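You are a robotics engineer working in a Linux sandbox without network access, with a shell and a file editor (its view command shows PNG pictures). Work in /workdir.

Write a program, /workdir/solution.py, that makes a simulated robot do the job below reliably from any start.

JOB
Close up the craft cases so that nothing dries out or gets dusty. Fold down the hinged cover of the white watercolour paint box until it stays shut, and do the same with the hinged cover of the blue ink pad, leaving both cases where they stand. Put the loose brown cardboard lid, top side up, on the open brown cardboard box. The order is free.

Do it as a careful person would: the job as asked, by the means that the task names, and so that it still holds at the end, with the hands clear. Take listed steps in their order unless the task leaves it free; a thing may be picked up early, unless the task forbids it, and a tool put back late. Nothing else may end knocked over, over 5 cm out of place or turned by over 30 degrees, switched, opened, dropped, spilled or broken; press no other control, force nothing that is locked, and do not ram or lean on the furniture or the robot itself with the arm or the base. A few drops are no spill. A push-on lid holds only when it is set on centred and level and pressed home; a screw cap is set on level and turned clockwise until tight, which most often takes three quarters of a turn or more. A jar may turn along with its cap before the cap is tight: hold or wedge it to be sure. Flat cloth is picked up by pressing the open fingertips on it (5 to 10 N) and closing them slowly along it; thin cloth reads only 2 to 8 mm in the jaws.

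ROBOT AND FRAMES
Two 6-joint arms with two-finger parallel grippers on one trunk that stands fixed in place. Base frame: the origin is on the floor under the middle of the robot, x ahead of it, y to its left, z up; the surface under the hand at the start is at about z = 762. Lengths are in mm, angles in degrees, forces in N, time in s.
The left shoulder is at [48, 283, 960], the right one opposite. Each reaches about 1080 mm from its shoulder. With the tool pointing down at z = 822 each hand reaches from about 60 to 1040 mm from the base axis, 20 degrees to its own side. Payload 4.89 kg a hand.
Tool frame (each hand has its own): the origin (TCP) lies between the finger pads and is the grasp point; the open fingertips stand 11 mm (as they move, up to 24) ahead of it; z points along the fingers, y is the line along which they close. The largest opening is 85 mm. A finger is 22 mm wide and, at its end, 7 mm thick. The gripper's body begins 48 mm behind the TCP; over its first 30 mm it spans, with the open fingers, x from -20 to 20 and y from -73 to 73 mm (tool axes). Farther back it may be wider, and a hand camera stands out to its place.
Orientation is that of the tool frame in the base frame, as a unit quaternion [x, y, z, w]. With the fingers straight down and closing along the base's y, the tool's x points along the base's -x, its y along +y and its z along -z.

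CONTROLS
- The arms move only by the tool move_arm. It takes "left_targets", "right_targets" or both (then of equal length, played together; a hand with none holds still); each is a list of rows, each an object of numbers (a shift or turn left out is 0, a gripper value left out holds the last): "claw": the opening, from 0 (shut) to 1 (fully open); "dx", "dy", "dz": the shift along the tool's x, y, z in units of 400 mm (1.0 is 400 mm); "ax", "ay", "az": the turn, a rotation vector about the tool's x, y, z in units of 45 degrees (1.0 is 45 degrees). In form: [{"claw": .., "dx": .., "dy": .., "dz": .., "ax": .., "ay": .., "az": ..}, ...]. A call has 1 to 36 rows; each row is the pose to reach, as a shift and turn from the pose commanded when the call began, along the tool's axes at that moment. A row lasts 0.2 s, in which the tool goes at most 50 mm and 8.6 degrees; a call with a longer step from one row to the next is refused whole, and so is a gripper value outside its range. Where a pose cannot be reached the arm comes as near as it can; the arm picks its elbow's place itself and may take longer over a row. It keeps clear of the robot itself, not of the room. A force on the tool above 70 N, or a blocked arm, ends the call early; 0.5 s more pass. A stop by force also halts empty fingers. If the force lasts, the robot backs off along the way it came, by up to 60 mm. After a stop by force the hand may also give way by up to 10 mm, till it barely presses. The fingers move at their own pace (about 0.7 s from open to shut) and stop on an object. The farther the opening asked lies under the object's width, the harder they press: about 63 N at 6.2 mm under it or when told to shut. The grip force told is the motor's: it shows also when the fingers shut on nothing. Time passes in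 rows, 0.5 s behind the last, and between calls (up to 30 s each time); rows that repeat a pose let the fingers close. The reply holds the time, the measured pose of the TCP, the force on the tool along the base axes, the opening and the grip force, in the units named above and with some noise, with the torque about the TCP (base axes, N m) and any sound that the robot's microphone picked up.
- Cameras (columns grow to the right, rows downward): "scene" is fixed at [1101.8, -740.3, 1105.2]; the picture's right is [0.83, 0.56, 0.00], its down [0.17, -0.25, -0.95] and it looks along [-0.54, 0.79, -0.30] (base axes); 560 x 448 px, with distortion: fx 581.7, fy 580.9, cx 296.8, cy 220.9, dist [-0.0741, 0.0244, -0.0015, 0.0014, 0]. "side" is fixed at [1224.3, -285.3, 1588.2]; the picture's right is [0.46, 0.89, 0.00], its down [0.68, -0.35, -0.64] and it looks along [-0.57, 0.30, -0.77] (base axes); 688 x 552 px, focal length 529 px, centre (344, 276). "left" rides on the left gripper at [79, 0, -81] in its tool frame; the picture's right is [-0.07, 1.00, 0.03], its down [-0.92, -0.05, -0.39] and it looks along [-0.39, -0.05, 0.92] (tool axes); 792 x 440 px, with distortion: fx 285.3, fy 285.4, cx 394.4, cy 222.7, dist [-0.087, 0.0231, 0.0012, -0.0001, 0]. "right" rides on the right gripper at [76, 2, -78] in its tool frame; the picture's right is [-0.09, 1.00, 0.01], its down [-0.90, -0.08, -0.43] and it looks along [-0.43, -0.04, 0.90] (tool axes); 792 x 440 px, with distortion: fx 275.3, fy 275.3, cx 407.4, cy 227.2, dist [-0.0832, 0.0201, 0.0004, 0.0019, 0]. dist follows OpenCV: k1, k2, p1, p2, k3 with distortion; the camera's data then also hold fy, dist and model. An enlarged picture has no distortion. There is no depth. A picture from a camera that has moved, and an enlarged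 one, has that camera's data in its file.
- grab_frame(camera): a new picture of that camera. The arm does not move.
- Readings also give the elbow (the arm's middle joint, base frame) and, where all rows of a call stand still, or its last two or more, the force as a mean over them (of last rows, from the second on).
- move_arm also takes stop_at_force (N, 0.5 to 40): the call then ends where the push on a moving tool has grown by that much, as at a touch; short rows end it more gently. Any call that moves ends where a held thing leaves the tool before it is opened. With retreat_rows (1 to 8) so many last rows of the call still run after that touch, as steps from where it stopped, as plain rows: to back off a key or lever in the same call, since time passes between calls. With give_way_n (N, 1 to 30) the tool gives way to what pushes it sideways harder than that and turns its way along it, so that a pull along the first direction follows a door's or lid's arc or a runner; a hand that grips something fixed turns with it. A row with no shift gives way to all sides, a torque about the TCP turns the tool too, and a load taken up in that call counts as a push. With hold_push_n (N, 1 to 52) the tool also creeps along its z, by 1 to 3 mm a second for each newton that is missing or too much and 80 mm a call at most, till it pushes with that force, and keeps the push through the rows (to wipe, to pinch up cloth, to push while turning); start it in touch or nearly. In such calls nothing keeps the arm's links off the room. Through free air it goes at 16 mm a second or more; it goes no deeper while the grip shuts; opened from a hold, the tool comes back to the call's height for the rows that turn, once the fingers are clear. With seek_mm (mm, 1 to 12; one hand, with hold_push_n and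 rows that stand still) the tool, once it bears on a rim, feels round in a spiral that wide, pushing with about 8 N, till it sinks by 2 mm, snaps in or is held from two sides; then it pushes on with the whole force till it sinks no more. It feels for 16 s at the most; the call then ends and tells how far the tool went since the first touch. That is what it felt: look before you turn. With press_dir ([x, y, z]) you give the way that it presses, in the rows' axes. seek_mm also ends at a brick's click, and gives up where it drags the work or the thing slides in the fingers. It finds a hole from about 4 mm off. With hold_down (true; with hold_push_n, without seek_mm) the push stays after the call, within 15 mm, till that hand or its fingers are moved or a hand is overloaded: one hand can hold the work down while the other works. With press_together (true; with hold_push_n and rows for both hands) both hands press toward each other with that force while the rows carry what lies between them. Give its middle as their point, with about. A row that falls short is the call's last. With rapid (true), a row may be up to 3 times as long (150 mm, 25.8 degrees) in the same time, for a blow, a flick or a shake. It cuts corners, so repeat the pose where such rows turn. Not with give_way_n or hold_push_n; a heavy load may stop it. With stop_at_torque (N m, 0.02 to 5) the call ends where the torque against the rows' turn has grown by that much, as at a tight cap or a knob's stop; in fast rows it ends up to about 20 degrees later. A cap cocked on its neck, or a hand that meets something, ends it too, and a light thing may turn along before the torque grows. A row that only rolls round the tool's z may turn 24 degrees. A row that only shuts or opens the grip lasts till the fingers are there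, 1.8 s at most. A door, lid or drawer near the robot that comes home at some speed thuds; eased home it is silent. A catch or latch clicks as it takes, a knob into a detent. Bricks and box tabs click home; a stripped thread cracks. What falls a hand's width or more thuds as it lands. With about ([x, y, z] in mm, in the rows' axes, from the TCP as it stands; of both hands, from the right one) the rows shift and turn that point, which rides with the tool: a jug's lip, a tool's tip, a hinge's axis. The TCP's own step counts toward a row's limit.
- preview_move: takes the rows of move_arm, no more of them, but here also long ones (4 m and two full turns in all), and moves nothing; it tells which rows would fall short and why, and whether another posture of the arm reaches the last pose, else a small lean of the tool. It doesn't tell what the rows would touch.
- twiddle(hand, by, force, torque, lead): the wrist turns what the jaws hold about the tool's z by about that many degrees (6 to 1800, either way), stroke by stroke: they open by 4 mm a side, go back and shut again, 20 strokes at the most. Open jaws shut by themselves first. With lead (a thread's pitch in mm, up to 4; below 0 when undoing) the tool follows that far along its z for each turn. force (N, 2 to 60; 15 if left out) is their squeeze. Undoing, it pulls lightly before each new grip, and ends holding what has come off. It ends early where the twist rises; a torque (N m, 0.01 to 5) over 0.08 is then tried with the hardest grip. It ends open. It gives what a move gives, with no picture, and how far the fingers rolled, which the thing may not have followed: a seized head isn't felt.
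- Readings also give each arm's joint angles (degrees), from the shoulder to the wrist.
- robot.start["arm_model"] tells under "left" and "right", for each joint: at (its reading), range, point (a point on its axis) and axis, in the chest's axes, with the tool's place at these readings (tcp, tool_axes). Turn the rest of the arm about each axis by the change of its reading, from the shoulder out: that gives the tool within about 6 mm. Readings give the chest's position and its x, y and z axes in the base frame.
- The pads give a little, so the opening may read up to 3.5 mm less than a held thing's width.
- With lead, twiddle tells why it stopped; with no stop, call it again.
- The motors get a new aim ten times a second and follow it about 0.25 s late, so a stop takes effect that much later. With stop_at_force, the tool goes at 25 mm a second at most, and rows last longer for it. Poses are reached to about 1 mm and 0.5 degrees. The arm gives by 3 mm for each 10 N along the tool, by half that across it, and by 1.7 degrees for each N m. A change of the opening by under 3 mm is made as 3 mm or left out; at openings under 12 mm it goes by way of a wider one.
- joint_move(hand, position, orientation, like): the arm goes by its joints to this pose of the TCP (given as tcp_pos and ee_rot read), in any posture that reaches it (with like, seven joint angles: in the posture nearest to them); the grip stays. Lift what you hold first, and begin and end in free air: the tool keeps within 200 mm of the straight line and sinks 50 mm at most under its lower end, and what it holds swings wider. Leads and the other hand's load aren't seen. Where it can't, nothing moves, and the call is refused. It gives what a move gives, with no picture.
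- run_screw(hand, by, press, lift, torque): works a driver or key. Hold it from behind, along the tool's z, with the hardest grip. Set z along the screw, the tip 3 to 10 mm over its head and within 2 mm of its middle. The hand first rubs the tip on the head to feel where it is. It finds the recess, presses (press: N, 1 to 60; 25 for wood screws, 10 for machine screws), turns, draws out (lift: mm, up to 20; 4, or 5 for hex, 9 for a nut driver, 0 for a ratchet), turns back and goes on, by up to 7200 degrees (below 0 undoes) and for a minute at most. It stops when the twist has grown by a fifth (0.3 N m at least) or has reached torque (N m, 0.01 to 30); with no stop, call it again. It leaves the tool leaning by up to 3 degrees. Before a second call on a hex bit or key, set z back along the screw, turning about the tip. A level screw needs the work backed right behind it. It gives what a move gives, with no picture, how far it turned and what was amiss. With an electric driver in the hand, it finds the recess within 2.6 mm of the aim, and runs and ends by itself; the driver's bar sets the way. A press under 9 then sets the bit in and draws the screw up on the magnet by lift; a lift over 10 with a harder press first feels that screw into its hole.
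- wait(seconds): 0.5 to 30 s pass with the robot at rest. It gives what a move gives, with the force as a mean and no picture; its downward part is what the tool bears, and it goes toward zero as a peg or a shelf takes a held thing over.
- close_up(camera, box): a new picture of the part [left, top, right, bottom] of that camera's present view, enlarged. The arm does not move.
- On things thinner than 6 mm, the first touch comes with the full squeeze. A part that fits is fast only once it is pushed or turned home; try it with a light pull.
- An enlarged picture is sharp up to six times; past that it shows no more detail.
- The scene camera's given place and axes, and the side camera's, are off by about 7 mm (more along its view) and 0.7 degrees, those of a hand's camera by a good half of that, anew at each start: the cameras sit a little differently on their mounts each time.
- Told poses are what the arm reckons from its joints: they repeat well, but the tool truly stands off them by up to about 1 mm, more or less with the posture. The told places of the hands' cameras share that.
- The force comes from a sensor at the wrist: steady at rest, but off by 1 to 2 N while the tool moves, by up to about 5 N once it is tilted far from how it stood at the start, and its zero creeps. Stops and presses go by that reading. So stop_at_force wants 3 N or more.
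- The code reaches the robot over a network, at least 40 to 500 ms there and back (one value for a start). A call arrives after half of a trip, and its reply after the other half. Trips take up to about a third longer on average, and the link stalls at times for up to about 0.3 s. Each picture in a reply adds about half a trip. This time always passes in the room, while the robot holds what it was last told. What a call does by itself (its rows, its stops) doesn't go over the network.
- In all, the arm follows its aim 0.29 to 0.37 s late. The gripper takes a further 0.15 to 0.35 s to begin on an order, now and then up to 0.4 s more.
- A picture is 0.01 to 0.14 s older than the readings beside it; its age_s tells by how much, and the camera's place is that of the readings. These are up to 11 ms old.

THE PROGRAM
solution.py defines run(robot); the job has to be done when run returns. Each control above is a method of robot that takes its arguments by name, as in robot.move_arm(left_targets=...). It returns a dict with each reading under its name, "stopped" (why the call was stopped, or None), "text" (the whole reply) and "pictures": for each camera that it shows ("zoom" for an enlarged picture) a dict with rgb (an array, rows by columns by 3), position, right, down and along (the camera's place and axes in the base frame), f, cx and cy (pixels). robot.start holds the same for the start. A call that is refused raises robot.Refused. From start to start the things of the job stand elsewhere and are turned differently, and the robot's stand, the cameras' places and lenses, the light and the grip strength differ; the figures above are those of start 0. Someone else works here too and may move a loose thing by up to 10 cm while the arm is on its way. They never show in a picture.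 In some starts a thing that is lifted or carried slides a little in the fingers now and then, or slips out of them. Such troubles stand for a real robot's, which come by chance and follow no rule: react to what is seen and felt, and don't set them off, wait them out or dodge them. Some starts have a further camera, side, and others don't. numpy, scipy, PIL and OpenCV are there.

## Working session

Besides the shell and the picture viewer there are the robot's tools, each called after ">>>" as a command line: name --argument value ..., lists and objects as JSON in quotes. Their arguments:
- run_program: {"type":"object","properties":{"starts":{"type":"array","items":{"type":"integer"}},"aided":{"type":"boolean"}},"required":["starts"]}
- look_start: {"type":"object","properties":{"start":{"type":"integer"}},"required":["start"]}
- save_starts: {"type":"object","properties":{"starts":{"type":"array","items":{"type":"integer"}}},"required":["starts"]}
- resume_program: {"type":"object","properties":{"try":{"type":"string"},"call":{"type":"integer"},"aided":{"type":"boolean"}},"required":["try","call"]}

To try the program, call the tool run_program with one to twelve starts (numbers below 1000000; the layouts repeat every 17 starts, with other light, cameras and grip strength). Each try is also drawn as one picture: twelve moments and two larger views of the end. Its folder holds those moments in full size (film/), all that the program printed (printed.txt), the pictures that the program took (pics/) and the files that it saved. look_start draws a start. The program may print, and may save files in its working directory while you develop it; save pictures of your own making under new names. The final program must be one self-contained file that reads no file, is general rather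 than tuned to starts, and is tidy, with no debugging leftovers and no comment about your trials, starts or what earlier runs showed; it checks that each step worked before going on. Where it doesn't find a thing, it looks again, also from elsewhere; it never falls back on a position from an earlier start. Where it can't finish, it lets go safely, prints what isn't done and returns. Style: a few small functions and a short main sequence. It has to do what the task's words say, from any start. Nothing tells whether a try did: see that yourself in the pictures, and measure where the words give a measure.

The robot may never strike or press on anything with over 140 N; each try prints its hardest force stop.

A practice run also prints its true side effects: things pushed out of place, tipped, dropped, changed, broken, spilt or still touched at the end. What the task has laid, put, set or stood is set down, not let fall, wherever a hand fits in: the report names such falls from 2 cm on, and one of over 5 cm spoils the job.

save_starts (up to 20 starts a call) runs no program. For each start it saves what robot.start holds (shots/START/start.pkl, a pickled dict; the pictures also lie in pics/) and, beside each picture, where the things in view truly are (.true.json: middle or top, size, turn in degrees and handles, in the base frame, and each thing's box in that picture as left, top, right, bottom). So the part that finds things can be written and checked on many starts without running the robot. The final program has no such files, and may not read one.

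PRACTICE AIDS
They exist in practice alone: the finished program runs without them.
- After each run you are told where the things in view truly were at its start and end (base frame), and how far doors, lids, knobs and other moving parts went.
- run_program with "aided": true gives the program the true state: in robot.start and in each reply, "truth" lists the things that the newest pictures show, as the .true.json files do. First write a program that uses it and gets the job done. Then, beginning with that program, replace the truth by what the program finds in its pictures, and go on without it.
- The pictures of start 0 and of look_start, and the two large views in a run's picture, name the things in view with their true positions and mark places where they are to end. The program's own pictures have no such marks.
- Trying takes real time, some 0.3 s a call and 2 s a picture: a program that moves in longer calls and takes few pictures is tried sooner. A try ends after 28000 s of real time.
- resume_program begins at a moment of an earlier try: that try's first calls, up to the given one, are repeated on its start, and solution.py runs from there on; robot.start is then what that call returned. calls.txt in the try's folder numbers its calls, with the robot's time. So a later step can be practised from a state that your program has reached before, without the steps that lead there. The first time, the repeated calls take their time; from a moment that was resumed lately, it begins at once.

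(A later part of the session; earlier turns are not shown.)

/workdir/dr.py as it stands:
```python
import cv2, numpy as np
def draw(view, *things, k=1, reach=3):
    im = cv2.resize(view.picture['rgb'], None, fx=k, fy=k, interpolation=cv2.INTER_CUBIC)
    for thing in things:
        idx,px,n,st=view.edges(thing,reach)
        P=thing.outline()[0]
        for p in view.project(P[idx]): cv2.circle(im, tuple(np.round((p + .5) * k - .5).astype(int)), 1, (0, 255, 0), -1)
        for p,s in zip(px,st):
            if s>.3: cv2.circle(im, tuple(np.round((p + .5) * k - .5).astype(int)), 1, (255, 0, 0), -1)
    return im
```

```bash
cd /workdir && cat -n final.py | sed -n 1,340p
```

```text
     1	"""Shut the ink pad and the paint box, and put the cardboard lid on its box.
     2	
     3	Lengths are in mm, angles in degrees. Poses are 4 x 4 frames; a hand's frame has its origin
     4	at the TCP, z back along the fingers, y along their closing line and x away from the camera.
     5	"""
     6	from dataclasses import dataclass, replace
     7	from itertools import product
     8	
     9	import cv2
    10	import numpy as np
    11	from numpy.linalg import inv, norm
    12	from scipy.spatial.transform import Rotation
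    13	
    14	TOOL_SIGNS = np.array([-1.0, 1.0, -1.0])
    15	FULLY_OPEN = 85.0
    16	ROUGH_TABLE = 762.0
    17	MOUNT_SPREAD = np.array([3, 3, 6, 0.35, 0.35, 0.35])
    18	MIN_SUPPORT = 0.45
    19	TRIES = 8
    20	LOOKOUTS = [(660, -400), (660, -120), (650, 170), (650, 470)]
    21	MORE_LOOKOUTS = [(780, -260), (540, -160), (600, -560), (780, 40), (540, 320), (600, 600), (760, 320)]
    22	
    23	
    24	class Setback(Exception):
    25	    """A step did not go as planned; it can be tried again after a new look."""
    26	
    27	
    28	class GiveUp(Exception):
    29	    """A part of the job cannot be finished."""
    30	
    31	
    32	# Geometry
    33	
    34	def frame(x=0.0, y=0.0, z=0.0, yaw=0.0, pitch=0.0, roll=0.0):
    35	    pose = np.eye(4)
    36	    pose[:3, :3] = Rotation.from_euler('ZYX', [yaw, pitch, roll], degrees=True).as_matrix()
    37	    pose[:3, 3] = x, y, z
    38	    return pose
    39	
    40	
    41	def numbers(pose):
    42	    """The arguments of frame() that give this pose."""
    43	    return np.r_[pose[:3, 3], Rotation.from_matrix(pose[:3, :3]).as_euler('ZYX', degrees=True)]
    44	
    45	
    46	def carry(pose, points):
    47	    return points @ pose[:3, :3].T + pose[:3, 3]
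    48	
    49	
    50	def nearest_yaw(yaw, wanted):
    51	    """The given yaw or its opposite, whichever is nearer to the wanted one."""
    52	    return wanted + (yaw - wanted + 90) % 180 - 90
    53	
    54	
    55	def cube_edges():
    56	    """Points on the edges of the cube from -1 to 1, and the edges' directions there."""
    57	    edges = [(np.roll([t, a, b], axis), np.eye(3)[axis])
    58	             for axis, a, b, t in product(range(3), (-1, 1), (-1, 1), np.linspace(-0.9, 0.9, 20))
    59	             if axis < 2 or abs(t) < 0.1]
    60	    return map(np.array, zip(*edges))
    61	
    62	
    63	EDGE_POINTS, EDGE_WAYS = cube_edges()
    64	
    65	
    66	@dataclass
    67	class Thing:
    68	    """A block standing on (x, y, z). A case also has a cover, hinged along its +y side and open by that angle."""
    69	    name: str
    70	    colour: str
    71	    usual_size: tuple
    72	    hollow: bool = False
    73	    hinged: bool = False
    74	    all_edges: bool = False
    75	    cover: float = 0.0
    76	    scale: float = 1.0
    77	    x: float = 0.0
    78	    y: float = 0.0
    79	    z: float = ROUGH_TABLE
    80	    yaw: float = 0.0
    81	    pitch: float = 0.0
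    82	    roll: float = 0.0
    83	
    84	    @property
    85	    def size(self):
    86	        return self.scale * np.array(self.usual_size)
    87	
    88	    @property
    89	    def foot(self):
    90	        return frame(self.x, self.y, self.z, self.yaw, self.pitch, self.roll)
    91	
    92	    @property
    93	    def top(self):
    94	        return self.foot @ frame(z=self.size[2])
    95	
    96	    def lip(self, angle):
    97	        """The frame in the middle of the cover's free edge, on its outer face."""
    98	        _, wide, high = self.size
    99	        return self.top @ frame(y=wide / 2, roll=-angle) @ frame(y=-wide, z=high + 1)
   100	
   101	    def put(self, foot):
   102	        return replace(self, **dict(zip(('x', 'y', 'z', 'yaw', 'pitch', 'roll'), numbers(foot))))
   103	
   104	    def blocks(self):
   105	        """The middle frame and half sizes of each part."""
   106	        tops = [self.top, self.lip(self.cover) @ frame(y=self.size[1] / 2)] if self.hinged else [self.top]
   107	        return [(top @ frame(z=-self.size[2] / 2), self.size / 2) for top in tops]
   108	
   109	    def outline(self):
   110	        blocks = self.blocks()
   111	        return (np.vstack([carry(middle, EDGE_POINTS * half) for middle, half in blocks]),
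   112	                np.vstack([EDGE_WAYS @ middle[:3, :3].T for middle, _ in blocks]))
   113	
   114	
   115	INK_PAD = Thing('ink pad', 'blue', (110, 71, 7), hinged=True, yaw=-90)
   116	PAINT_BOX = Thing('paint box', 'white', (164, 66, 7), hinged=True, yaw=-90)
   117	BOX = Thing('cardboard box', 'brown', (100, 70, 40), hollow=True)
   118	LID = Thing('cardboard lid', 'brown', (108, 78, 16))
   119	
   120	
   121	# Seeing
   122	
   123	class View:
   124	    """A hand camera's picture. mount corrects the camera's told place; screens are blocks that hide things."""
   125	
   126	    def __init__(self, picture, mount, screens):
   127	        self.picture, self.mount, self.screens = picture, mount, screens
   128	        self.axes = np.array([picture['right'], picture['down'], picture['along']])
   129	        smooth = cv2.GaussianBlur(picture['rgb'].astype(np.float32) / 255, (0, 0), 0.7)
   130	        self.lab = cv2.cvtColor(smooth, cv2.COLOR_RGB2Lab)
   131	
   132	    def project(self, points):
   133	        lens = self.picture
   134	        local = carry(frame(*self.mount), (points - lens['position']) @ self.axes.T)
   135	        x, y = np.moveaxis(local[..., :2] / np.maximum(local[..., 2:], 1), -1, 0)
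   136	        k1, k2, p1, p2, k3 = lens.get('dist', np.zeros(5))
   137	        r2 = np.minimum(x * x + y * y, 9)
   138	        gain = 1 + r2 * (k1 + r2 * (k2 + r2 * k3))
   139	        u = x * gain + 2 * p1 * x * y + p2 * (r2 + 2 * x * x)
   140	        v = y * gain + 2 * p2 * x * y + p1 * (r2 + 2 * y * y)
   141	        return np.stack([lens['cx'] + lens['f'] * u, lens['cy'] + lens.get('fy', lens['f']) * v], -1)
   142	
   143	    def colours(self, pixels):
   144	        return cv2.remap(self.lab, pixels.astype(np.float32), None, cv2.INTER_LINEAR, borderMode=cv2.BORDER_REPLICATE)
   145	
   146	    def sees(self, points, blocks=(), depth=1):
   147	        """Which points are in the picture with a free line of sight, out to depth times their distance."""
   148	        pixels = self.project(points)
   149	        seen = np.all((pixels > 3) & (pixels < np.array(self.lab.shape[1::-1]) - 4), -1)
   150	        eye = self.picture['position'] - self.mount[:3] @ self.axes
   151	        for middle, half in [*blocks, *self.screens]:
   152	            start, ray = carry(inv(middle), eye), (points - eye) @ middle[:3, :3] + 1e-9
   153	            a, b = (0.05 - half - start) / ray, (half - 0.05 - start) / ray
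   154	            seen &= np.minimum(a, b).max(-1) > np.minimum(np.maximum(a, b).min(-1), depth)
   155	        return seen
   156	
   157	    def edges(self, thing, reach):
   158	        """For each usable outline point: its index, the best edge pixel within reach mm, the normal and the strength."""
   159	        (points, ways), blocks, count = thing.outline(), thing.blocks(), len(EDGE_POINTS)
   160	        silhouette = self.sees(points, blocks, np.inf)
   161	        on_top = np.r_[np.zeros(len(points) - count, bool), EDGE_POINTS[:, 2] == 1]
   162	        usable = silhouette | on_top & self.sees(points, blocks) if thing.all_edges else silhouette & on_top
   163	        index = np.flatnonzero(usable)
   164	        faint = 6 * (reach / 1.5) ** 1.5
   165	        reach = max(2.5, reach * self.picture['f'] / norm(points.mean(0) - self.picture['position']))
   166	        pixels = self.project(points[index])
   167	        if not len(index):
   168	            return index, pixels, pixels, np.zeros(0)
   169	        along = self.project(points[index] + ways[index]) - pixels
   170	        along /= norm(along, axis=1, keepdims=True)
   171	        normal = along[:, ::-1] * [1, -1]
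   172	        normal *= np.sign(np.sum(normal * (pixels - self.project(points.mean(0))), 1, keepdims=True))
   173	        steps = np.arange(-reach - 1, reach + 1.1, 0.25)
   174	        lines = pixels[:, None] + (steps[:, None] + 0.7) * normal[:, None]
   175	        strips = np.array([self.colours(lines + k * along[:, None]) for k in range(-2, 3)]) * [0.7, 1, 1]
   176	        slope = norm((strips[:, :, 6:] - strips[:, :, :-6]).mean(0), axis=2)
   177	        crest = slope[:, 1:-1] >= np.maximum(slope[:, :-2], slope[:, 2:])
   178	        peaks = crest * np.maximum(slope[:, 1:-1] - norm(strips[0] - strips[-1], axis=2)[:, 4:-4], 0)
   179	        strength = peaks ** 2 / (peaks ** 2 + faint) * np.exp(-(steps[4:-4] / reach) ** 2)
   180	        return index, lines[np.arange(len(index)), strength.argmax(1) + 4], normal, strength.max(1)
   181	
   182	
   183	def fit(thing, views, first_reach=10, calibrate=False, **spread):
   184	    """Draw the outline onto the pictures' edges by changing the named values (and, to calibrate, the mount).
   185	
   186	    Gives the fitted thing and, for each view, how well each outline point is supported (0 to 1).
   187	    """
   188	    def adopt(values):
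   189	        if calibrate:
   190	            views[0].mount[:] = values[-6:] * MOUNT_SPREAD
   191	        return replace(thing, **{key: getattr(thing, key) + spread[key] * v for key, v in zip(spread, values)})
   192	
   193	    def misses(values):
   194	        points = adopt(values).outline()[0]
   195	        return [np.sum((view.project(points[index]) - pixels) * normal, 1)
   196	                for view, (index, pixels, normal, _) in zip(views, found)]
   197	
   198	    values = np.r_[np.zeros(len(spread)), views[0].mount / MOUNT_SPREAD if calibrate else []]
   199	    unit = np.eye(len(values))
   200	    for reach in np.geomspace(first_reach, 1.5, 7):
   201	        fitted = adopt(values)
   202	        found = [view.edges(fitted, reach) for view in views]
   203	        strength, miss = np.concatenate([edges[3] for edges in found]), np.concatenate(misses(values))
   204	        slopes = np.array([np.concatenate(misses(values + 0.01 * nudge)) - miss for nudge in unit]) / 0.01
   205	        step = np.zeros(len(values))
   206	        for width in np.geomspace(2 * reach, 0.3 * reach, 6):
   207	            weighted = slopes * strength / (1 + ((miss + step @ slopes) / width) ** 2) / 3
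   208	            step = -np.linalg.solve(weighted @ slopes.T + unit, weighted @ miss + values)
   209	        values = values + step
   210	    fitted = adopt(values)
   211	    return fitted, [view.edges(fitted, 1.5)[3] for view in views]
   212	
   213	
   214	def has_colour(lab, colour):
   215	    light, red, yellow = np.moveaxis(lab, -1, 0)
   216	    if colour == 'blue':
   217	        return (yellow < -4) & (red > -0.1 * yellow - 3)
   218	    if colour == 'white':
   219	        return (np.hypot(red, yellow) < 24) & (light > 45)
   220	    return (yellow > np.minimum(0.2 * light, 3 * (97 - light))) & (yellow > 0.9 * red - 2) & (red > -15)
   221	
   222	
   223	def looks_like(thing, view):
   224	    """Whether the top has the thing's colour and, for cardboard, is plain (lid) or shows an inside (box)."""
   225	    grid = np.stack(np.meshgrid(np.linspace(-0.42, 0.42, 42), np.linspace(-0.4, 0.4, 30), 0), -1)[:, :, 0]
   226	    points = carry(thing.top, grid * thing.size)
   227	    lab, seen = view.colours(view.project(points)), view.sees(points)
   228	    if seen.mean() < 0.8 or has_colour(lab, thing.colour)[seen].mean() < 0.2:
   229	        return False
   230	    shade = np.log(lab[..., 0] + 15)
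   231	    patchy = np.abs(shade - cv2.GaussianBlur(shade, (0, 0), 3))[seen].mean() > 0.019
   232	    return thing.hinged or patchy == thing.hollow
   233	
   234	
   235	def rectangles(thing, view, centre, span):
   236	    """The three likeliest places, within span of centre, of a rectangle with the size and colour of the thing's top."""
   237	    cell, n = 2.0, int(span / 2) + 50
   238	    grid = cell * np.stack(np.meshgrid(np.arange(-n, n + 1), np.arange(-n, n + 1), 0), -1)[:, :, 0]
   239	    plane = grid + [centre[0], centre[1], thing.top[2, 3]]
   240	    lab = view.colours(view.project(plane))
   241	    coloured = np.float32(has_colour(lab, thing.colour) & view.sees(plane))
   242	    half = np.round(thing.size[:2] / 2 / cell).astype(int)
   243	    yaws, scores = np.arange(0.0, 180, 5), []
   244	    for yaw in yaws:
   245	        turn = cv2.getRotationMatrix2D((n, n), yaw, 1)
   246	        turned = cv2.warpAffine(lab, turn, coloured.shape)
   247	        slope = [norm(cv2.Sobel(turned, -1, 1 - k, k), axis=2) / 8 for k in (0, 1)]
   248	        score = np.minimum(0.3 + 2.3 * cv2.blur(cv2.warpAffine(coloured, turn, coloured.shape), tuple(2 * half)), 1)
   249	        for k, length in enumerate([(1, 2 * half[1]), (2 * half[0], 1)]):
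   250	            straight = np.maximum(slope[k] - 2 * slope[1 - k], 0)
   251	            side = cv2.blur(cv2.dilate(straight / (straight + 2), np.ones((3, 3))), length)
   252	            side = np.maximum(side, 0.9 * cv2.dilate(side, np.ones((5, 5)))).clip(0)
   253	            score *= (np.roll(side, half[k], 1 - k) * np.roll(side, -half[k], 1 - k)) ** 0.25
   254	        scores.append(cv2.warpAffine(score, turn, coloured.shape, flags=cv2.WARP_INVERSE_MAP))
   255	    best, best_yaw = np.max(scores, 0) * (norm(grid, axis=2) < span), yaws[np.argmax(scores, 0)]
   256	    for _ in range(3):
   257	        peak = np.unravel_index(best.argmax(), best.shape)
   258	        yield best[peak], replace(thing, x=plane[peak][0], y=plane[peak][1], yaw=nearest_yaw(best_yaw[peak], thing.yaw), pitch=0.0, roll=0.0)
   259	        best[norm(plane - plane[peak], axis=2) < 35] = 0
   260	
   261	
   262	def sightings(thing, views, span=290, centre=None):
   263	    """The distinct places at which any of the pictures seems to show the thing, the likeliest first."""
   264	    ranked = [(score, place, view) for view in views for score, place in
   265	              rectangles(thing, view, view.picture['position'] + [130, 0, 0] if centre is None else centre, span)]
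   266	    places = []
   267	    for score, place, view in sorted(ranked, key=lambda entry: -entry[0]):
   268	        if score > 0.4 and all(gap(place, other) > 70 for other in places) and looks_like(place, view):
   269	            places.append(place)
   270	    return places
   271	
   272	
   273	def refine(guess, views):
   274	    """Fit a rough guess to pictures from several sides. All but the thin-rimmed box also calibrate the camera."""
   275	    spread = {'x': 15, 'y': 15, 'z': 10, 'yaw': 5}
   276	    if guess.hollow:
   277	        return fit(fit(guess, views, 25, **spread)[0], views, 6, **spread)
   278	    views[0].mount[:] = 0
   279	    guess, _ = fit(guess, views, 25, calibrate=True, scale=0.04, **spread)
   280	    spread.update({'cover': 10} if guess.hinged else {'pitch': 8, 'roll': 8})
   281	    return fit(guess, views, 10, calibrate=True, scale=0.04, **spread)
   282	
   283	
   284	def recognise(place, views):
   285	    """The best supported fit of a sighted thing, over the cover's postures or the heights it may lie at, or None."""
   286	    if place.hinged:
   287	        postures = (0, 2), (0, 50), (0, 75), (0, 100), (0, 125), (180, 100)
   288	        guesses = [replace(place, yaw=place.yaw + turn, cover=cover, all_edges=True) for turn, cover in postures]
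   289	    else:
   290	        ray = place.top[:3, 3] - views[0].picture['position']
   291	        guesses = [place.put(frame(*ray * rise / ray[2]) @ place.foot) for rise in range(-20, 41, 6)]
   292	    best, _ = max((refine(guess, views) for guess in guesses), key=evidence)
   293	    found, support = refine(replace(best, all_edges=best.cover > 20), views)
   294	    return found if all(map(is_supported, support)) and abs(found.scale - 1) < 0.12 else None
   295	
   296	
   297	def evidence(fitted):
   298	    return np.sum(np.concatenate(fitted[1]) - MIN_SUPPORT)
   299	
   300	
   301	def gap(thing, other):
   302	    return norm(thing.top[:3, 3] - other.top[:3, 3])
   303	
   304	
   305	def is_supported(support):
   306	    return np.sum(support) > MIN_SUPPORT * max(len(support), 20)
   307	
   308	
   309	def confirm(thing, *views, **spread):
   310	    """The thing as new pictures show it, provided that it is still about where it was."""
   311	    found, support = fit(thing, views, x=5, y=5, yaw=3, **spread)
   312	    if not all(map(is_supported, support)) or gap(found, thing) > 12:
   313	        raise Setback(f'the {thing.name} is not where it was expected')
   314	    return found
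   315	
   316	
   317	# Moving
   318	
   319	class Hand:
   320	    def __init__(self, robot, side):
   321	        self.robot, self.side, self.reply = robot, side, robot.start
   322	        self.aim = self.pose
   323	        self.mount = np.zeros(6)
   324	        self.eye = carry(inv(self.pose), np.array(robot.start['pictures'][side]['position']))
   325	        self.shoulder = np.add(robot.start['arm_model'][side]['point'][0], robot.start['chest position'])
   326	
   327	    def read(self, name):
   328	        return np.array(self.reply[f'{self.side}_{name}'], float)
   329	
   330	    @property
   331	    def pose(self):
   332	        pose = frame(*self.read('tcp_pos'))
   333	        pose[:3, :3] = Rotation.from_quat(self.read('ee_rot')).as_matrix() * TOOL_SIGNS
   334	        return pose
   335	
   336	    def row(self, pose, opening):
   337	        change = inv(self.aim) @ pose
   338	        shift = change[:3, 3] * TOOL_SIGNS / 400
   339	        turn = Rotation.from_matrix(change[:3, :3]).as_rotvec(degrees=True) * TOOL_SIGNS / 45
   340	        row = dict(zip(('dx', 'dy', 'dz', 'ax', 'ay', 'az'), map(float, [*shift, *turn])))
```

```bash
cd /workdir && cat -n final.py | sed -n 340,700p; cat debug.py; cat ed.py; cat sm.py; cat rv.py
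```

```text
   340	        row = dict(zip(('dx', 'dy', 'dz', 'ax', 'ay', 'az'), map(float, [*shift, *turn])))
   341	        return row if opening is None else {**row, 'claw': float(min(opening / FULLY_OPEN, 1))}
   342	
   343	    def move(self, *poses, step=40.0, opening=None, **options):
   344	        """Go through the poses at step mm a row; false if the move was stopped."""
   345	        path = [self.aim]
   346	        for pose in poses:
   347	            start, end = numbers(path[-1]), numbers(pose)
   348	            count = max(norm((end - start)[:3]) / step, norm((end - start)[3:], 1) / min(step, 8))
   349	            path += [frame(*between) for between in np.linspace(start, end, int(count) + 2)[1:]]
   350	        for first in range(1, len(path), 36):
   351	            part = path[first:first + 36]
   352	            rows = [self.row(pose, opening) for pose in part]
   353	            self.reply = self.robot.move_arm(**{f'{self.side}_targets': rows}, **options)
   354	            if self.reply['stopped']:
   355	                self.aim = self.pose
   356	                return False
   357	            # Rows count from the commanded pose, which is not told: keep the estimate of it near the readings.
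   358	            error = numbers(inv(part[-1]) @ self.pose)
   359	            share = 0 if abs(self.read('contact_force')[2]) > 4 else 1 if norm(error) > 3 else 0.25
   360	            self.aim = part[-1] @ frame(*(share * error))
   361	        return True
   362	
   363	    def ease(self, *poses, step=4.0, force=4.0):
   364	        """Move slowly where nothing should resist."""
   365	        if not self.move(*poses, step=step, stop_at_force=force):
   366	            raise Setback('the hand met resistance or lost its hold')
   367	
   368	    def grip(self, opening):
   369	        self.move(self.aim, opening=opening)
   370	
   371	    def withdraw(self):
   372	        """Back off along the fingers, then rise clear of everything on the table."""
   373	        if self.aim[2, 3] < ROUGH_TABLE + 140:
   374	            back = self.aim @ frame(z=50)
   375	            self.move(back, step=12)
   376	            self.move(frame(back[0, 3], back[1, 3], ROUGH_TABLE + 190, numbers(back)[3]))
   377	
   378	    def park(self):
   379	        self.withdraw()
   380	        rest = frame(450, self.shoulder[1], 1020)
   381	        if norm(self.aim - rest) > 10:
   382	            self.move(rest, opening=FULLY_OPEN)
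   383	
   384	    def distance(self, x, y):
   385	        return np.hypot(x - self.shoulder[0], y - self.shoulder[1])
   386	
   387	    def bearing(self, x, y):
   388	        return np.degrees(np.arctan2(y - self.shoulder[1], x - self.shoulder[0]))
   389	
   390	    def leaned(self, pose, pivot, least=0):
   391	        """The pose, leaned about pivot toward the robot until the wrist is within the arm's reach."""
   392	        outward = frame(*pivot, self.bearing(*pivot[:2]))
   393	        for angle in range(least, 50, 2):
   394	            leaned = outward @ frame(pitch=-angle) @ inv(outward) @ pose
   395	            x, y, z = carry(leaned, np.array([0, 0, 242])) - self.shoulder
   396	            if np.hypot(np.sqrt(max(x * x + y * y - 134 ** 2, 0)) - 100, z) < 803:
   397	                break
   398	        return leaned
   399	
   400	    def look(self):
   401	        picture = self.robot.grab_frame(camera=self.side)['pictures'][self.side]
   402	        spread = self.read('opening') / 2
   403	        tip = np.interp(spread, [0, 22, 42], [25, 22, 13])
   404	        parts = [(0, -80, (21, 75, 32))]
   405	        for side in (-1, 1):
   406	            parts += [(side * (spread + 9), tip - 25, (14, 11, 25)), (side * (spread + 15), -50, (21, 25, 25))]
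   407	        return View(picture, self.mount, [(self.pose @ frame(y=y, z=-ahead), np.array(half)) for y, ahead, half in parts])
   408	
   409	    def look_at(self, point, distance, turn, pitch):
   410	        camera = frame(*point, self.bearing(*point[:2]) + turn, pitch - 15) @ frame(z=distance, pitch=15)
   411	        self.move(self.leaned(camera @ frame(*-self.eye), point, 8 if turn else 0), opening=FULLY_OPEN)
   412	        return self.look()
   413	
   414	
   415	def nearest_hand(hands, *things):
   416	    """The hand that reaches the things best; the other one gets out of its way."""
   417	    chosen, other = sorted(hands, key=lambda hand: max(hand.distance(thing.x, thing.y) for thing in things))
   418	    other.park()
   419	    return chosen
   420	
   421	
   422	# Finding
   423	
   424	def survey(hands, lookouts):
   425	    """Pictures of the table from high above."""
   426	    for hand in hands:
   427	        hand.park()
   428	    views = []
   429	    for x, y in lookouts:
   430	        hand = min(hands, key=lambda hand: hand.distance(x, y))
   431	        hand.move(frame(x, y, 1080))
   432	        views.append(hand.look())
   433	    return views
   434	
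   435	
   436	def places_to_try(hands, thing):
   437	    """Where the thing was last seen, then whatever looks like it in new pictures from more and more places."""
   438	    if thing.x:
   439	        yield thing
   440	    for lookouts in (LOOKOUTS, MORE_LOOKOUTS):
   441	        yield from sightings(replace(thing, z=ROUGH_TABLE), survey(hands, lookouts))[:3]
   442	
   443	
   444	def measure(hand, thing):
   445	    """The thing as three close pictures show it, or None. It is looked at twice if it moves meanwhile."""
   446	    point = thing.top[:3, 3] + [0, 0, 30 * thing.hinged]
   447	    for rank in (0, 0, 1):
   448	        side = np.copysign(90, numbers(hand.aim)[3] - hand.bearing(*point[:2]))
   449	        views = [hand.look_at(point, 310, side, 15)]
   450	        places = sightings(thing, views, 170, point)
   451	        if len(places) <= rank:
   452	            break
   453	        point[:2] = places[rank].x, places[rank].y
   454	        views += [hand.look_at(point, 200, 0, -18), hand.look_at(point, 190, -side, 15)]
   455	        found = recognise(places[rank], views)
   456	        if found:
   457	            return found
   458	    return None
   459	
   460	
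   461	def locate(hands, thing, *others):
   462	    """The hand to use for the things, and the first one as it stands now."""
   463	    for place in places_to_try(hands, thing):
   464	        hand = nearest_hand(hands, place, *others)
   465	        found = measure(hand, place)
   466	        if found:
   467	            return hand, found
   468	    raise GiveUp(f'the {thing.name} was not found')
   469	
   470	
   471	# The hinged covers
   472	
   473	def bend_cover(hand, case):
   474	    """Take the upright cover loosely between the fingers and turn it, so that the case is not shoved along."""
   475	    half_turn = nearest_yaw(case.yaw, hand.bearing(case.x, case.y)) - case.yaw
   476	
   477	    def fork(angle, back=0):
   478	        return case.lip(angle) @ frame(z=-4.5, roll=106) @ frame(z=back - 7, yaw=half_turn)
   479	
   480	    above = [hand.leaned(pose, pose[:3, 3]) for pose in (fork(case.cover, 80), fork(case.cover, 45))]
   481	    hand.move(*above, opening=45)
   482	    case = confirm(case, hand.look(), cover=2)
   483	    hand.ease(fork(case.cover), step=5)
   484	    hand.grip(12.5)
   485	    try:
   486	        hand.ease(*[fork(angle) for angle in np.linspace(case.cover, 60, 9)], step=3, force=7)
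   487	    finally:
   488	        hand.grip(25)
   489	    hand.move(fork(60, 50), step=10)
   490	    return replace(case, cover=60)
   491	
   492	
   493	def fingertips_on(hand, case, angle, inset, lift=0):
   494	    """The pose with both fingertips, 70 mm apart, at the height of the cover's lip and inset from it."""
   495	    lip = case.lip(angle)[:3, 3]
   496	    x, y, z = lip + inset * case.foot[:3, 1]
   497	    return hand.leaned(frame(x, y, z + 17 + lift, nearest_yaw(case.yaw + 90, hand.bearing(case.x, case.y))), lip)
   498	
   499	
   500	def lay_cover(hand, case):
   501	    """Push the leaning cover down until it rests on its catch."""
   502	    angles = np.linspace(case.cover + 15, 12, 7)
   503	    hand.move(fingertips_on(hand, case, angles[0], 22, 30), opening=70)
   504	    hand.ease(*[fingertips_on(hand, case, angle, 22, -angle / 6) for angle in angles], step=5, force=7)
   505	
   506	
   507	def latch_cover(hand, case):
   508	    """Press on the lip harder and harder until the catch clicks; the spread fingers cushion the snap."""
   509	    hand.move(fingertips_on(hand, case, case.cover, 6, 30), opening=70)
   510	    case = confirm(case, hand.look())
   511	    hand.move(fingertips_on(hand, case, case.cover, 6, 6), fingertips_on(hand, case, 0, 6, -3), step=3, stop_at_force=3)
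   512	    for force in (12, 24, 35, 43, 49, 54, 59, 61):
   513	        if 'click' in str(hand.reply.get('heard')):
   514	            break
   515	        shift = (hand.read('contact_force') - [0, 0, force]) / [5, 5, 2.4]
   516	        hand.move(frame(*shift) @ hand.aim, step=1.5)
   517	
   518	
   519	def shut_case(hands, case):
   520	    pressed = False
   521	    for attempt in range(TRIES + 1):
   522	        hand, case = locate(hands, case)
   523	        if case.cover < 1.7 and pressed:
   524	            return
   525	        if attempt == TRIES:
   526	            raise GiveUp('its cover does not stay shut')
   527	        try:
   528	            if case.cover > 20:
   529	                lay_cover(hand, bend_cover(hand, case) if case.cover > 68 else case)
   530	            else:
   531	                latch_cover(hand, case)
   532	                pressed = True
   533	        except Setback as setback:
   534	            print(f'Looking again: {setback}.')
   535	        hand.withdraw()
   536	
   537	
   538	# The cardboard lid
   539	
   540	def squeeze_lightly(hand, width):
   541	    """Narrow the grip until the fingers just hold the lid, and tell its width. The gripper only takes steps of over 3 mm."""
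   542	    felt = False
   543	    for opening in np.arange(width + 0.75, width - 3.6, -0.25):
   544	        hand.grip(opening + 3.2)
   545	        hand.grip(opening)
   546	        if felt:
   547	            return opening + 0.9
   548	        felt = hand.read('finger_force') > 0.6
   549	    raise Setback('the fingers did not feel the lid')
   550	
   551	
   552	def pick_lid(hand, lid):
   553	    """Take the lid by its long sides; gives the lid as it is then held."""
   554	    lid = lid.put(lid.foot @ frame(yaw=nearest_yaw(lid.yaw, hand.bearing(lid.x, lid.y)) - lid.yaw))
   555	    hand.move(lid.top @ frame(z=70), opening=FULLY_OPEN)
   556	    views = [hand.look()]
   557	    for height in (22, 2):
   558	        lid = confirm(lid, *views, z=3, scale=0.02)
   559	        hand.ease(lid.top @ frame(z=height), force=3)
   560	        views.append(hand.look())
   561	    lid = confirm(lid, *views, z=3, scale=0.02)
   562	    x, y, z, yaw, _, _ = numbers(inv(hand.pose) @ lid.foot)
   563	    if abs(y) > 4 or abs(yaw) > 6:
   564	        raise Setback('the lid is not between the fingers')
   565	    scale = squeeze_lightly(hand, lid.size[1]) / lid.usual_size[1]
   566	    return replace(lid, all_edges=True, scale=scale).put(hand.pose @ frame(x, 0, z))
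   567	
   568	
   569	def find_in_hand(lid, view):
   570	    """The held lid as the picture shows it; it may have slid or tipped between the fingers."""
   571	    spread = {'first_reach': 3, 'z': 3, 'pitch': 5, 'roll': 1}
   572	    fits = [fit(lid.put(lid.foot @ frame(x, 0, z, pitch=pitch)), [view], x=3, y=3, yaw=2, **spread)
   573	            for x, z, pitch in product(range(-12, 13, 4), (0, -4), (0, -8, 8))]
   574	    return confirm(max(fits, key=evidence)[0], view, **spread)
   575	
   576	
   577	def seat_lid(hand, lid, box, in_hand):
   578	    """Hook one corner of the lid over the box, draw it snug, then level the lid and lower it."""
   579	    corner = frame(-lid.size[0] / 2 + 3, lid.size[1] / 2 - 3)
   580	
   581	    def held(tilt, out, height):
   582	        return box.top @ corner @ frame(-out, out, height, 0, -5.5 * tilt, -7.5 * tilt) @ inv(corner) @ inv(in_hand)
   583	
   584	    hand.move(held(1, 4, 5), step=8)
   585	    hand.ease(held(1, 4, -6), step=3, force=3)
   586	    hand.ease(held(1, -3, -6), held(1, -2, -6), held(0, -2, -6), step=2, force=3)
   587	    hand.move(held(0, -2, 2.5 - lid.size[2]), step=1.5, stop_at_force=3)
   588	
   589	
   590	def fit_lid(hand, lid, box, free_spot):
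   591	    """Carry the lid low to the box and seat it; if that fails while it is held, set it down again."""
   592	    lid = pick_lid(hand, lid)
   593	    in_hand = inv(hand.pose) @ lid.foot
   594	    box = replace(box, scale=lid.scale, yaw=nearest_yaw(box.yaw, hand.bearing(box.x, box.y) * 0.75 + numbers(hand.aim)[3] * 0.25))
   595	    lifted = frame(z=max(box.top[2, 3] + 7 - lid.z, 20)) @ hand.aim
   596	    if not (hand.move(lifted, step=10) and hand.move(box.top @ frame(x=35, z=7) @ inv(in_hand), step=25)):
   597	        raise Setback('the lid slipped out of the fingers')
   598	    try:
   599	        view = hand.look()
   600	        held = find_in_hand(lid.put(hand.pose @ in_hand), view)
   601	        view.screens += held.blocks()
   602	        seat_lid(hand, held, confirm(box, view, z=3), inv(hand.pose) @ held.foot)
   603	    except Setback:
   604	        if 'left the tool' not in str(hand.reply['stopped']):
   605	            hand.move(frame(z=box.top[2, 3] + 15 - (hand.aim @ in_hand)[2, 3]) @ hand.aim, step=10)
   606	            spot = frame(free_spot.x, free_spot.y, free_spot.z, nearest_yaw(free_spot.yaw, 0)) @ inv(in_hand)
   607	            hand.move(frame(z=box.size[2] + 7) @ spot, step=25)
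   608	            hand.move(spot, step=4, stop_at_force=3)
   609	        raise
   610	
   611	
   612	def cap_box(hands, lid, box):
   613	    free_spot = lid
   614	    for attempt in range(TRIES + 1):
   615	        hand, lid = locate(hands, lid, box)
   616	        x, y, z, _, pitch, roll = numbers(inv(box.top) @ lid.foot)
   617	        level = np.hypot(pitch, roll) < 3
   618	        if level and np.hypot(x, y) < 120 and -1.2 < z / lid.size[2] < -0.45:
   619	            return
   620	        if attempt == TRIES:
   621	            raise GiveUp('the lid does not sit on the box')
   622	        if level and lid.z < box.z + 15:
   623	            free_spot = lid
   624	            hand, box = locate(hands, replace(box, scale=lid.scale), lid)
   625	        try:
   626	            fit_lid(hand, lid, box, free_spot)
   627	        except Setback as setback:
   628	            print(f'Looking again: {setback}.')
   629	        lid = replace(lid, x=hand.pose[0, 3], y=hand.pose[1, 3], z=box.z + 15)
   630	        hand.grip(FULLY_OPEN)
   631	        hand.withdraw()
   632	
   633	
   634	def run(robot):
   635	    hands = [Hand(robot, 'left'), Hand(robot, 'right')]
   636	    views = survey(hands, LOOKOUTS)
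   637	    for task, things in ((shut_case, [INK_PAD]), (shut_case, [PAINT_BOX]), (cap_box, [LID, BOX])):
   638	        try:
   639	            task(hands, *[(sightings(thing, views) or [thing])[0] for thing in things])
   640	        except (GiveUp, robot.Refused) as reason:
   641	            print(f'Not done: the {things[-1].name} is not closed ({reason}).')
   642	    for hand in hands:
   643	        hand.park()


# ---- debug hooks
import pickle, time as _time
np.set_printoptions(precision=1, suppress=True, linewidth=200)
_VIEWS = []
def log(*a): print(*a, file=open('log.txt', 'a'))
def _t(t): return None if t is None else f'{t.name[-7:]} ({t.x:.1f},{t.y:.1f},{t.z:.1f}) yaw {t.yaw:.1f} pr {t.pitch:.1f},{t.roll:.1f} sc {t.scale:.3f} cov {t.cover:.1f}'
_look, _move, _recognise, _confirm, _fit = Hand.look, Hand.move, recognise, confirm, fit
def _l(s):
    v = _look(s); v.n = len(_VIEWS)
    _VIEWS.append(dict(side=s.side, picture=v.picture, screens=list(v.screens), pose=s.pose, mount=s.mount.copy()))
    return v
def _m(s, *p, **k):
    ok = _move(s, *p, **k); r = s.reply
    log('   mv', s.side[0], r['time'], numbers(s.pose), 'err', numbers(inv(p[-1]) @ s.pose)[:3], 'F', s.read('contact_force'), 'o', k.get('opening') and round(float(k['opening']), 2), s.read('opening'), s.read('finger_force'), (r['stopped'] or '')[28:70], r.get('heard', ''), 'REACH' * ('out of reach' in r['text']))
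    return ok
_SUP = {}
def fit(thing, views, *a, **k):
    f, s = _fit(thing, views, *a, **k); _SUP[id(f)] = _SUP['last'] = (f, [round(float(np.sum(x) / max(len(x), 1)), 2) for x in s], [len(x) for x in s]); return f, s
def recognise(place, views):
    t0 = _time.process_time(); m = _recognise(place, views)
    _VIEWS[views[0].n].setdefault('calls', []).append(('recognise', dict(vars(place)), [v.n for v in views], m and dict(vars(m)), views[0].mount.copy()))
    log('REC', place.name, [v.n for v in views], m and (_t(m), _SUP[id(m)][1]), views[0].mount, round(_time.process_time() - t0, 1))
    return m
_sightings = sightings
def sightings(thing, views, *a):
    t0 = _time.process_time(); m = _sightings(thing, views, *a)
    _VIEWS[views[0].n].setdefault('calls', []).append(('sight', dict(vars(thing)), [v.n for v in views], a, [dict(vars(x)) for x in m]))
    log('SIGHT', thing.name, [v.n for v in views], [(round(x.x), round(x.y), round(x.yaw)) for x in m])
    return m
def confirm(thing, *views, **k):
    view = views[-1]
    screens = list(view.screens)
    try: return _confirm(thing, *views, **k)
    finally: _VIEWS[view.n].setdefault('calls', []).append(('confirm', dict(vars(thing)), [v.n for v in views], k, dict(vars(_SUP['last'][0])), screens)); log('CONF', view.n, _t(_SUP['last'][0]), _SUP['last'][1:], 'd', numbers(inv(thing.top) @ _SUP['last'][0].top))
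Hand.look, Hand.move = _l, _m
_run = run
def run(robot):
    try: _run(robot)
    finally: pickle.dump(_VIEWS, open('views.pkl', 'wb'))
class Ed:
    def __init__(s,p='final.py'): s.p=p; s.s=open(p).read()
    def r(s,a,b):
        assert s.s.count(a)==1,(s.s.count(a),a)
        s.s=s.s.replace(a,b)
    def between(s,a,b,new):
        i=s.s.index(a); j=s.s.index(b,i+1) if b else len(s.s)
        s.s=s.s[:i]+new+s.s[j:]
    def save(s):
        open(s.p,'w').write(s.s)
        open('solution.py','w').write(open('final.py').read()+open('debug.py').read())
import sys,glob,re
for d in sorted(glob.glob(f'/workdir/runs/{sys.argv[1]}*'),key=lambda d:int(d.split('start')[1])):
    L=open(d+'/log.txt').read().split('\n')
    cov=[m.group(1) for l in L if re.match('REC (ink|paint)',l) and (m:=re.search(r'cov (\S+)\'',l))]
    F=[abs(float(m.group(1).split()[2])) for l in L if (m:=re.search(r' F \[(.*?)\]',l))]
    sup=[float(x) for l in L if l.startswith('CONF') for x in re.search(r'\(\[(.*?)\]',l).group(1).split(',')]
    print(d.split('/')[-1],'cov',' '.join(cov),'| clicks',sum('click' in l for l in L),'thud',sum('thud' in l for l in L),'Fmax',max(F),'None',sum(l.startswith('REC') and 'None' in l for l in L),'nosight',sum(l.startswith('SIGHT') and l.endswith('[]') for l in L),'lidREC',sum(l.startswith('REC cardboard lid') for l in L),'reach',sum('REACH' in l for l in L),'minsup',sorted(sup)[:2])
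from final import *
import pickle, glob
from dr import draw
from mont import mont
np.set_printoptions(precision=1, suppress=True, linewidth=200)
def runviews(name):
    return pickle.load(open(glob.glob(f'/workdir/runs/{name}/views.pkl')[-1],'rb'))
def mkv(v,mount=None,screens=None): return View(v['picture'],v['mount'].copy() if mount is None else mount,list(v['screens'] if screens is None else screens))
def T(d): return Thing(**{k:x for k,x in d.items() if k in Thing.__dataclass_fields__})
def show(name,ns,k=1):
    W=runviews(name); ims=[]
    for n in ns:
        v=W[n]; th=[]; m=None
        for w in W:
            for c in w.get('calls',[]):
                if c[0]=='confirm' and n==c[2][-1]: th.append(T(c[4]))
                if c[0]=='recognise' and n in c[2] and c[3]: th.append(T(c[3])); m=c[4]
        ims.append(draw(mkv(v,m),*th,k=k,reach=1.5))
    return ims
```

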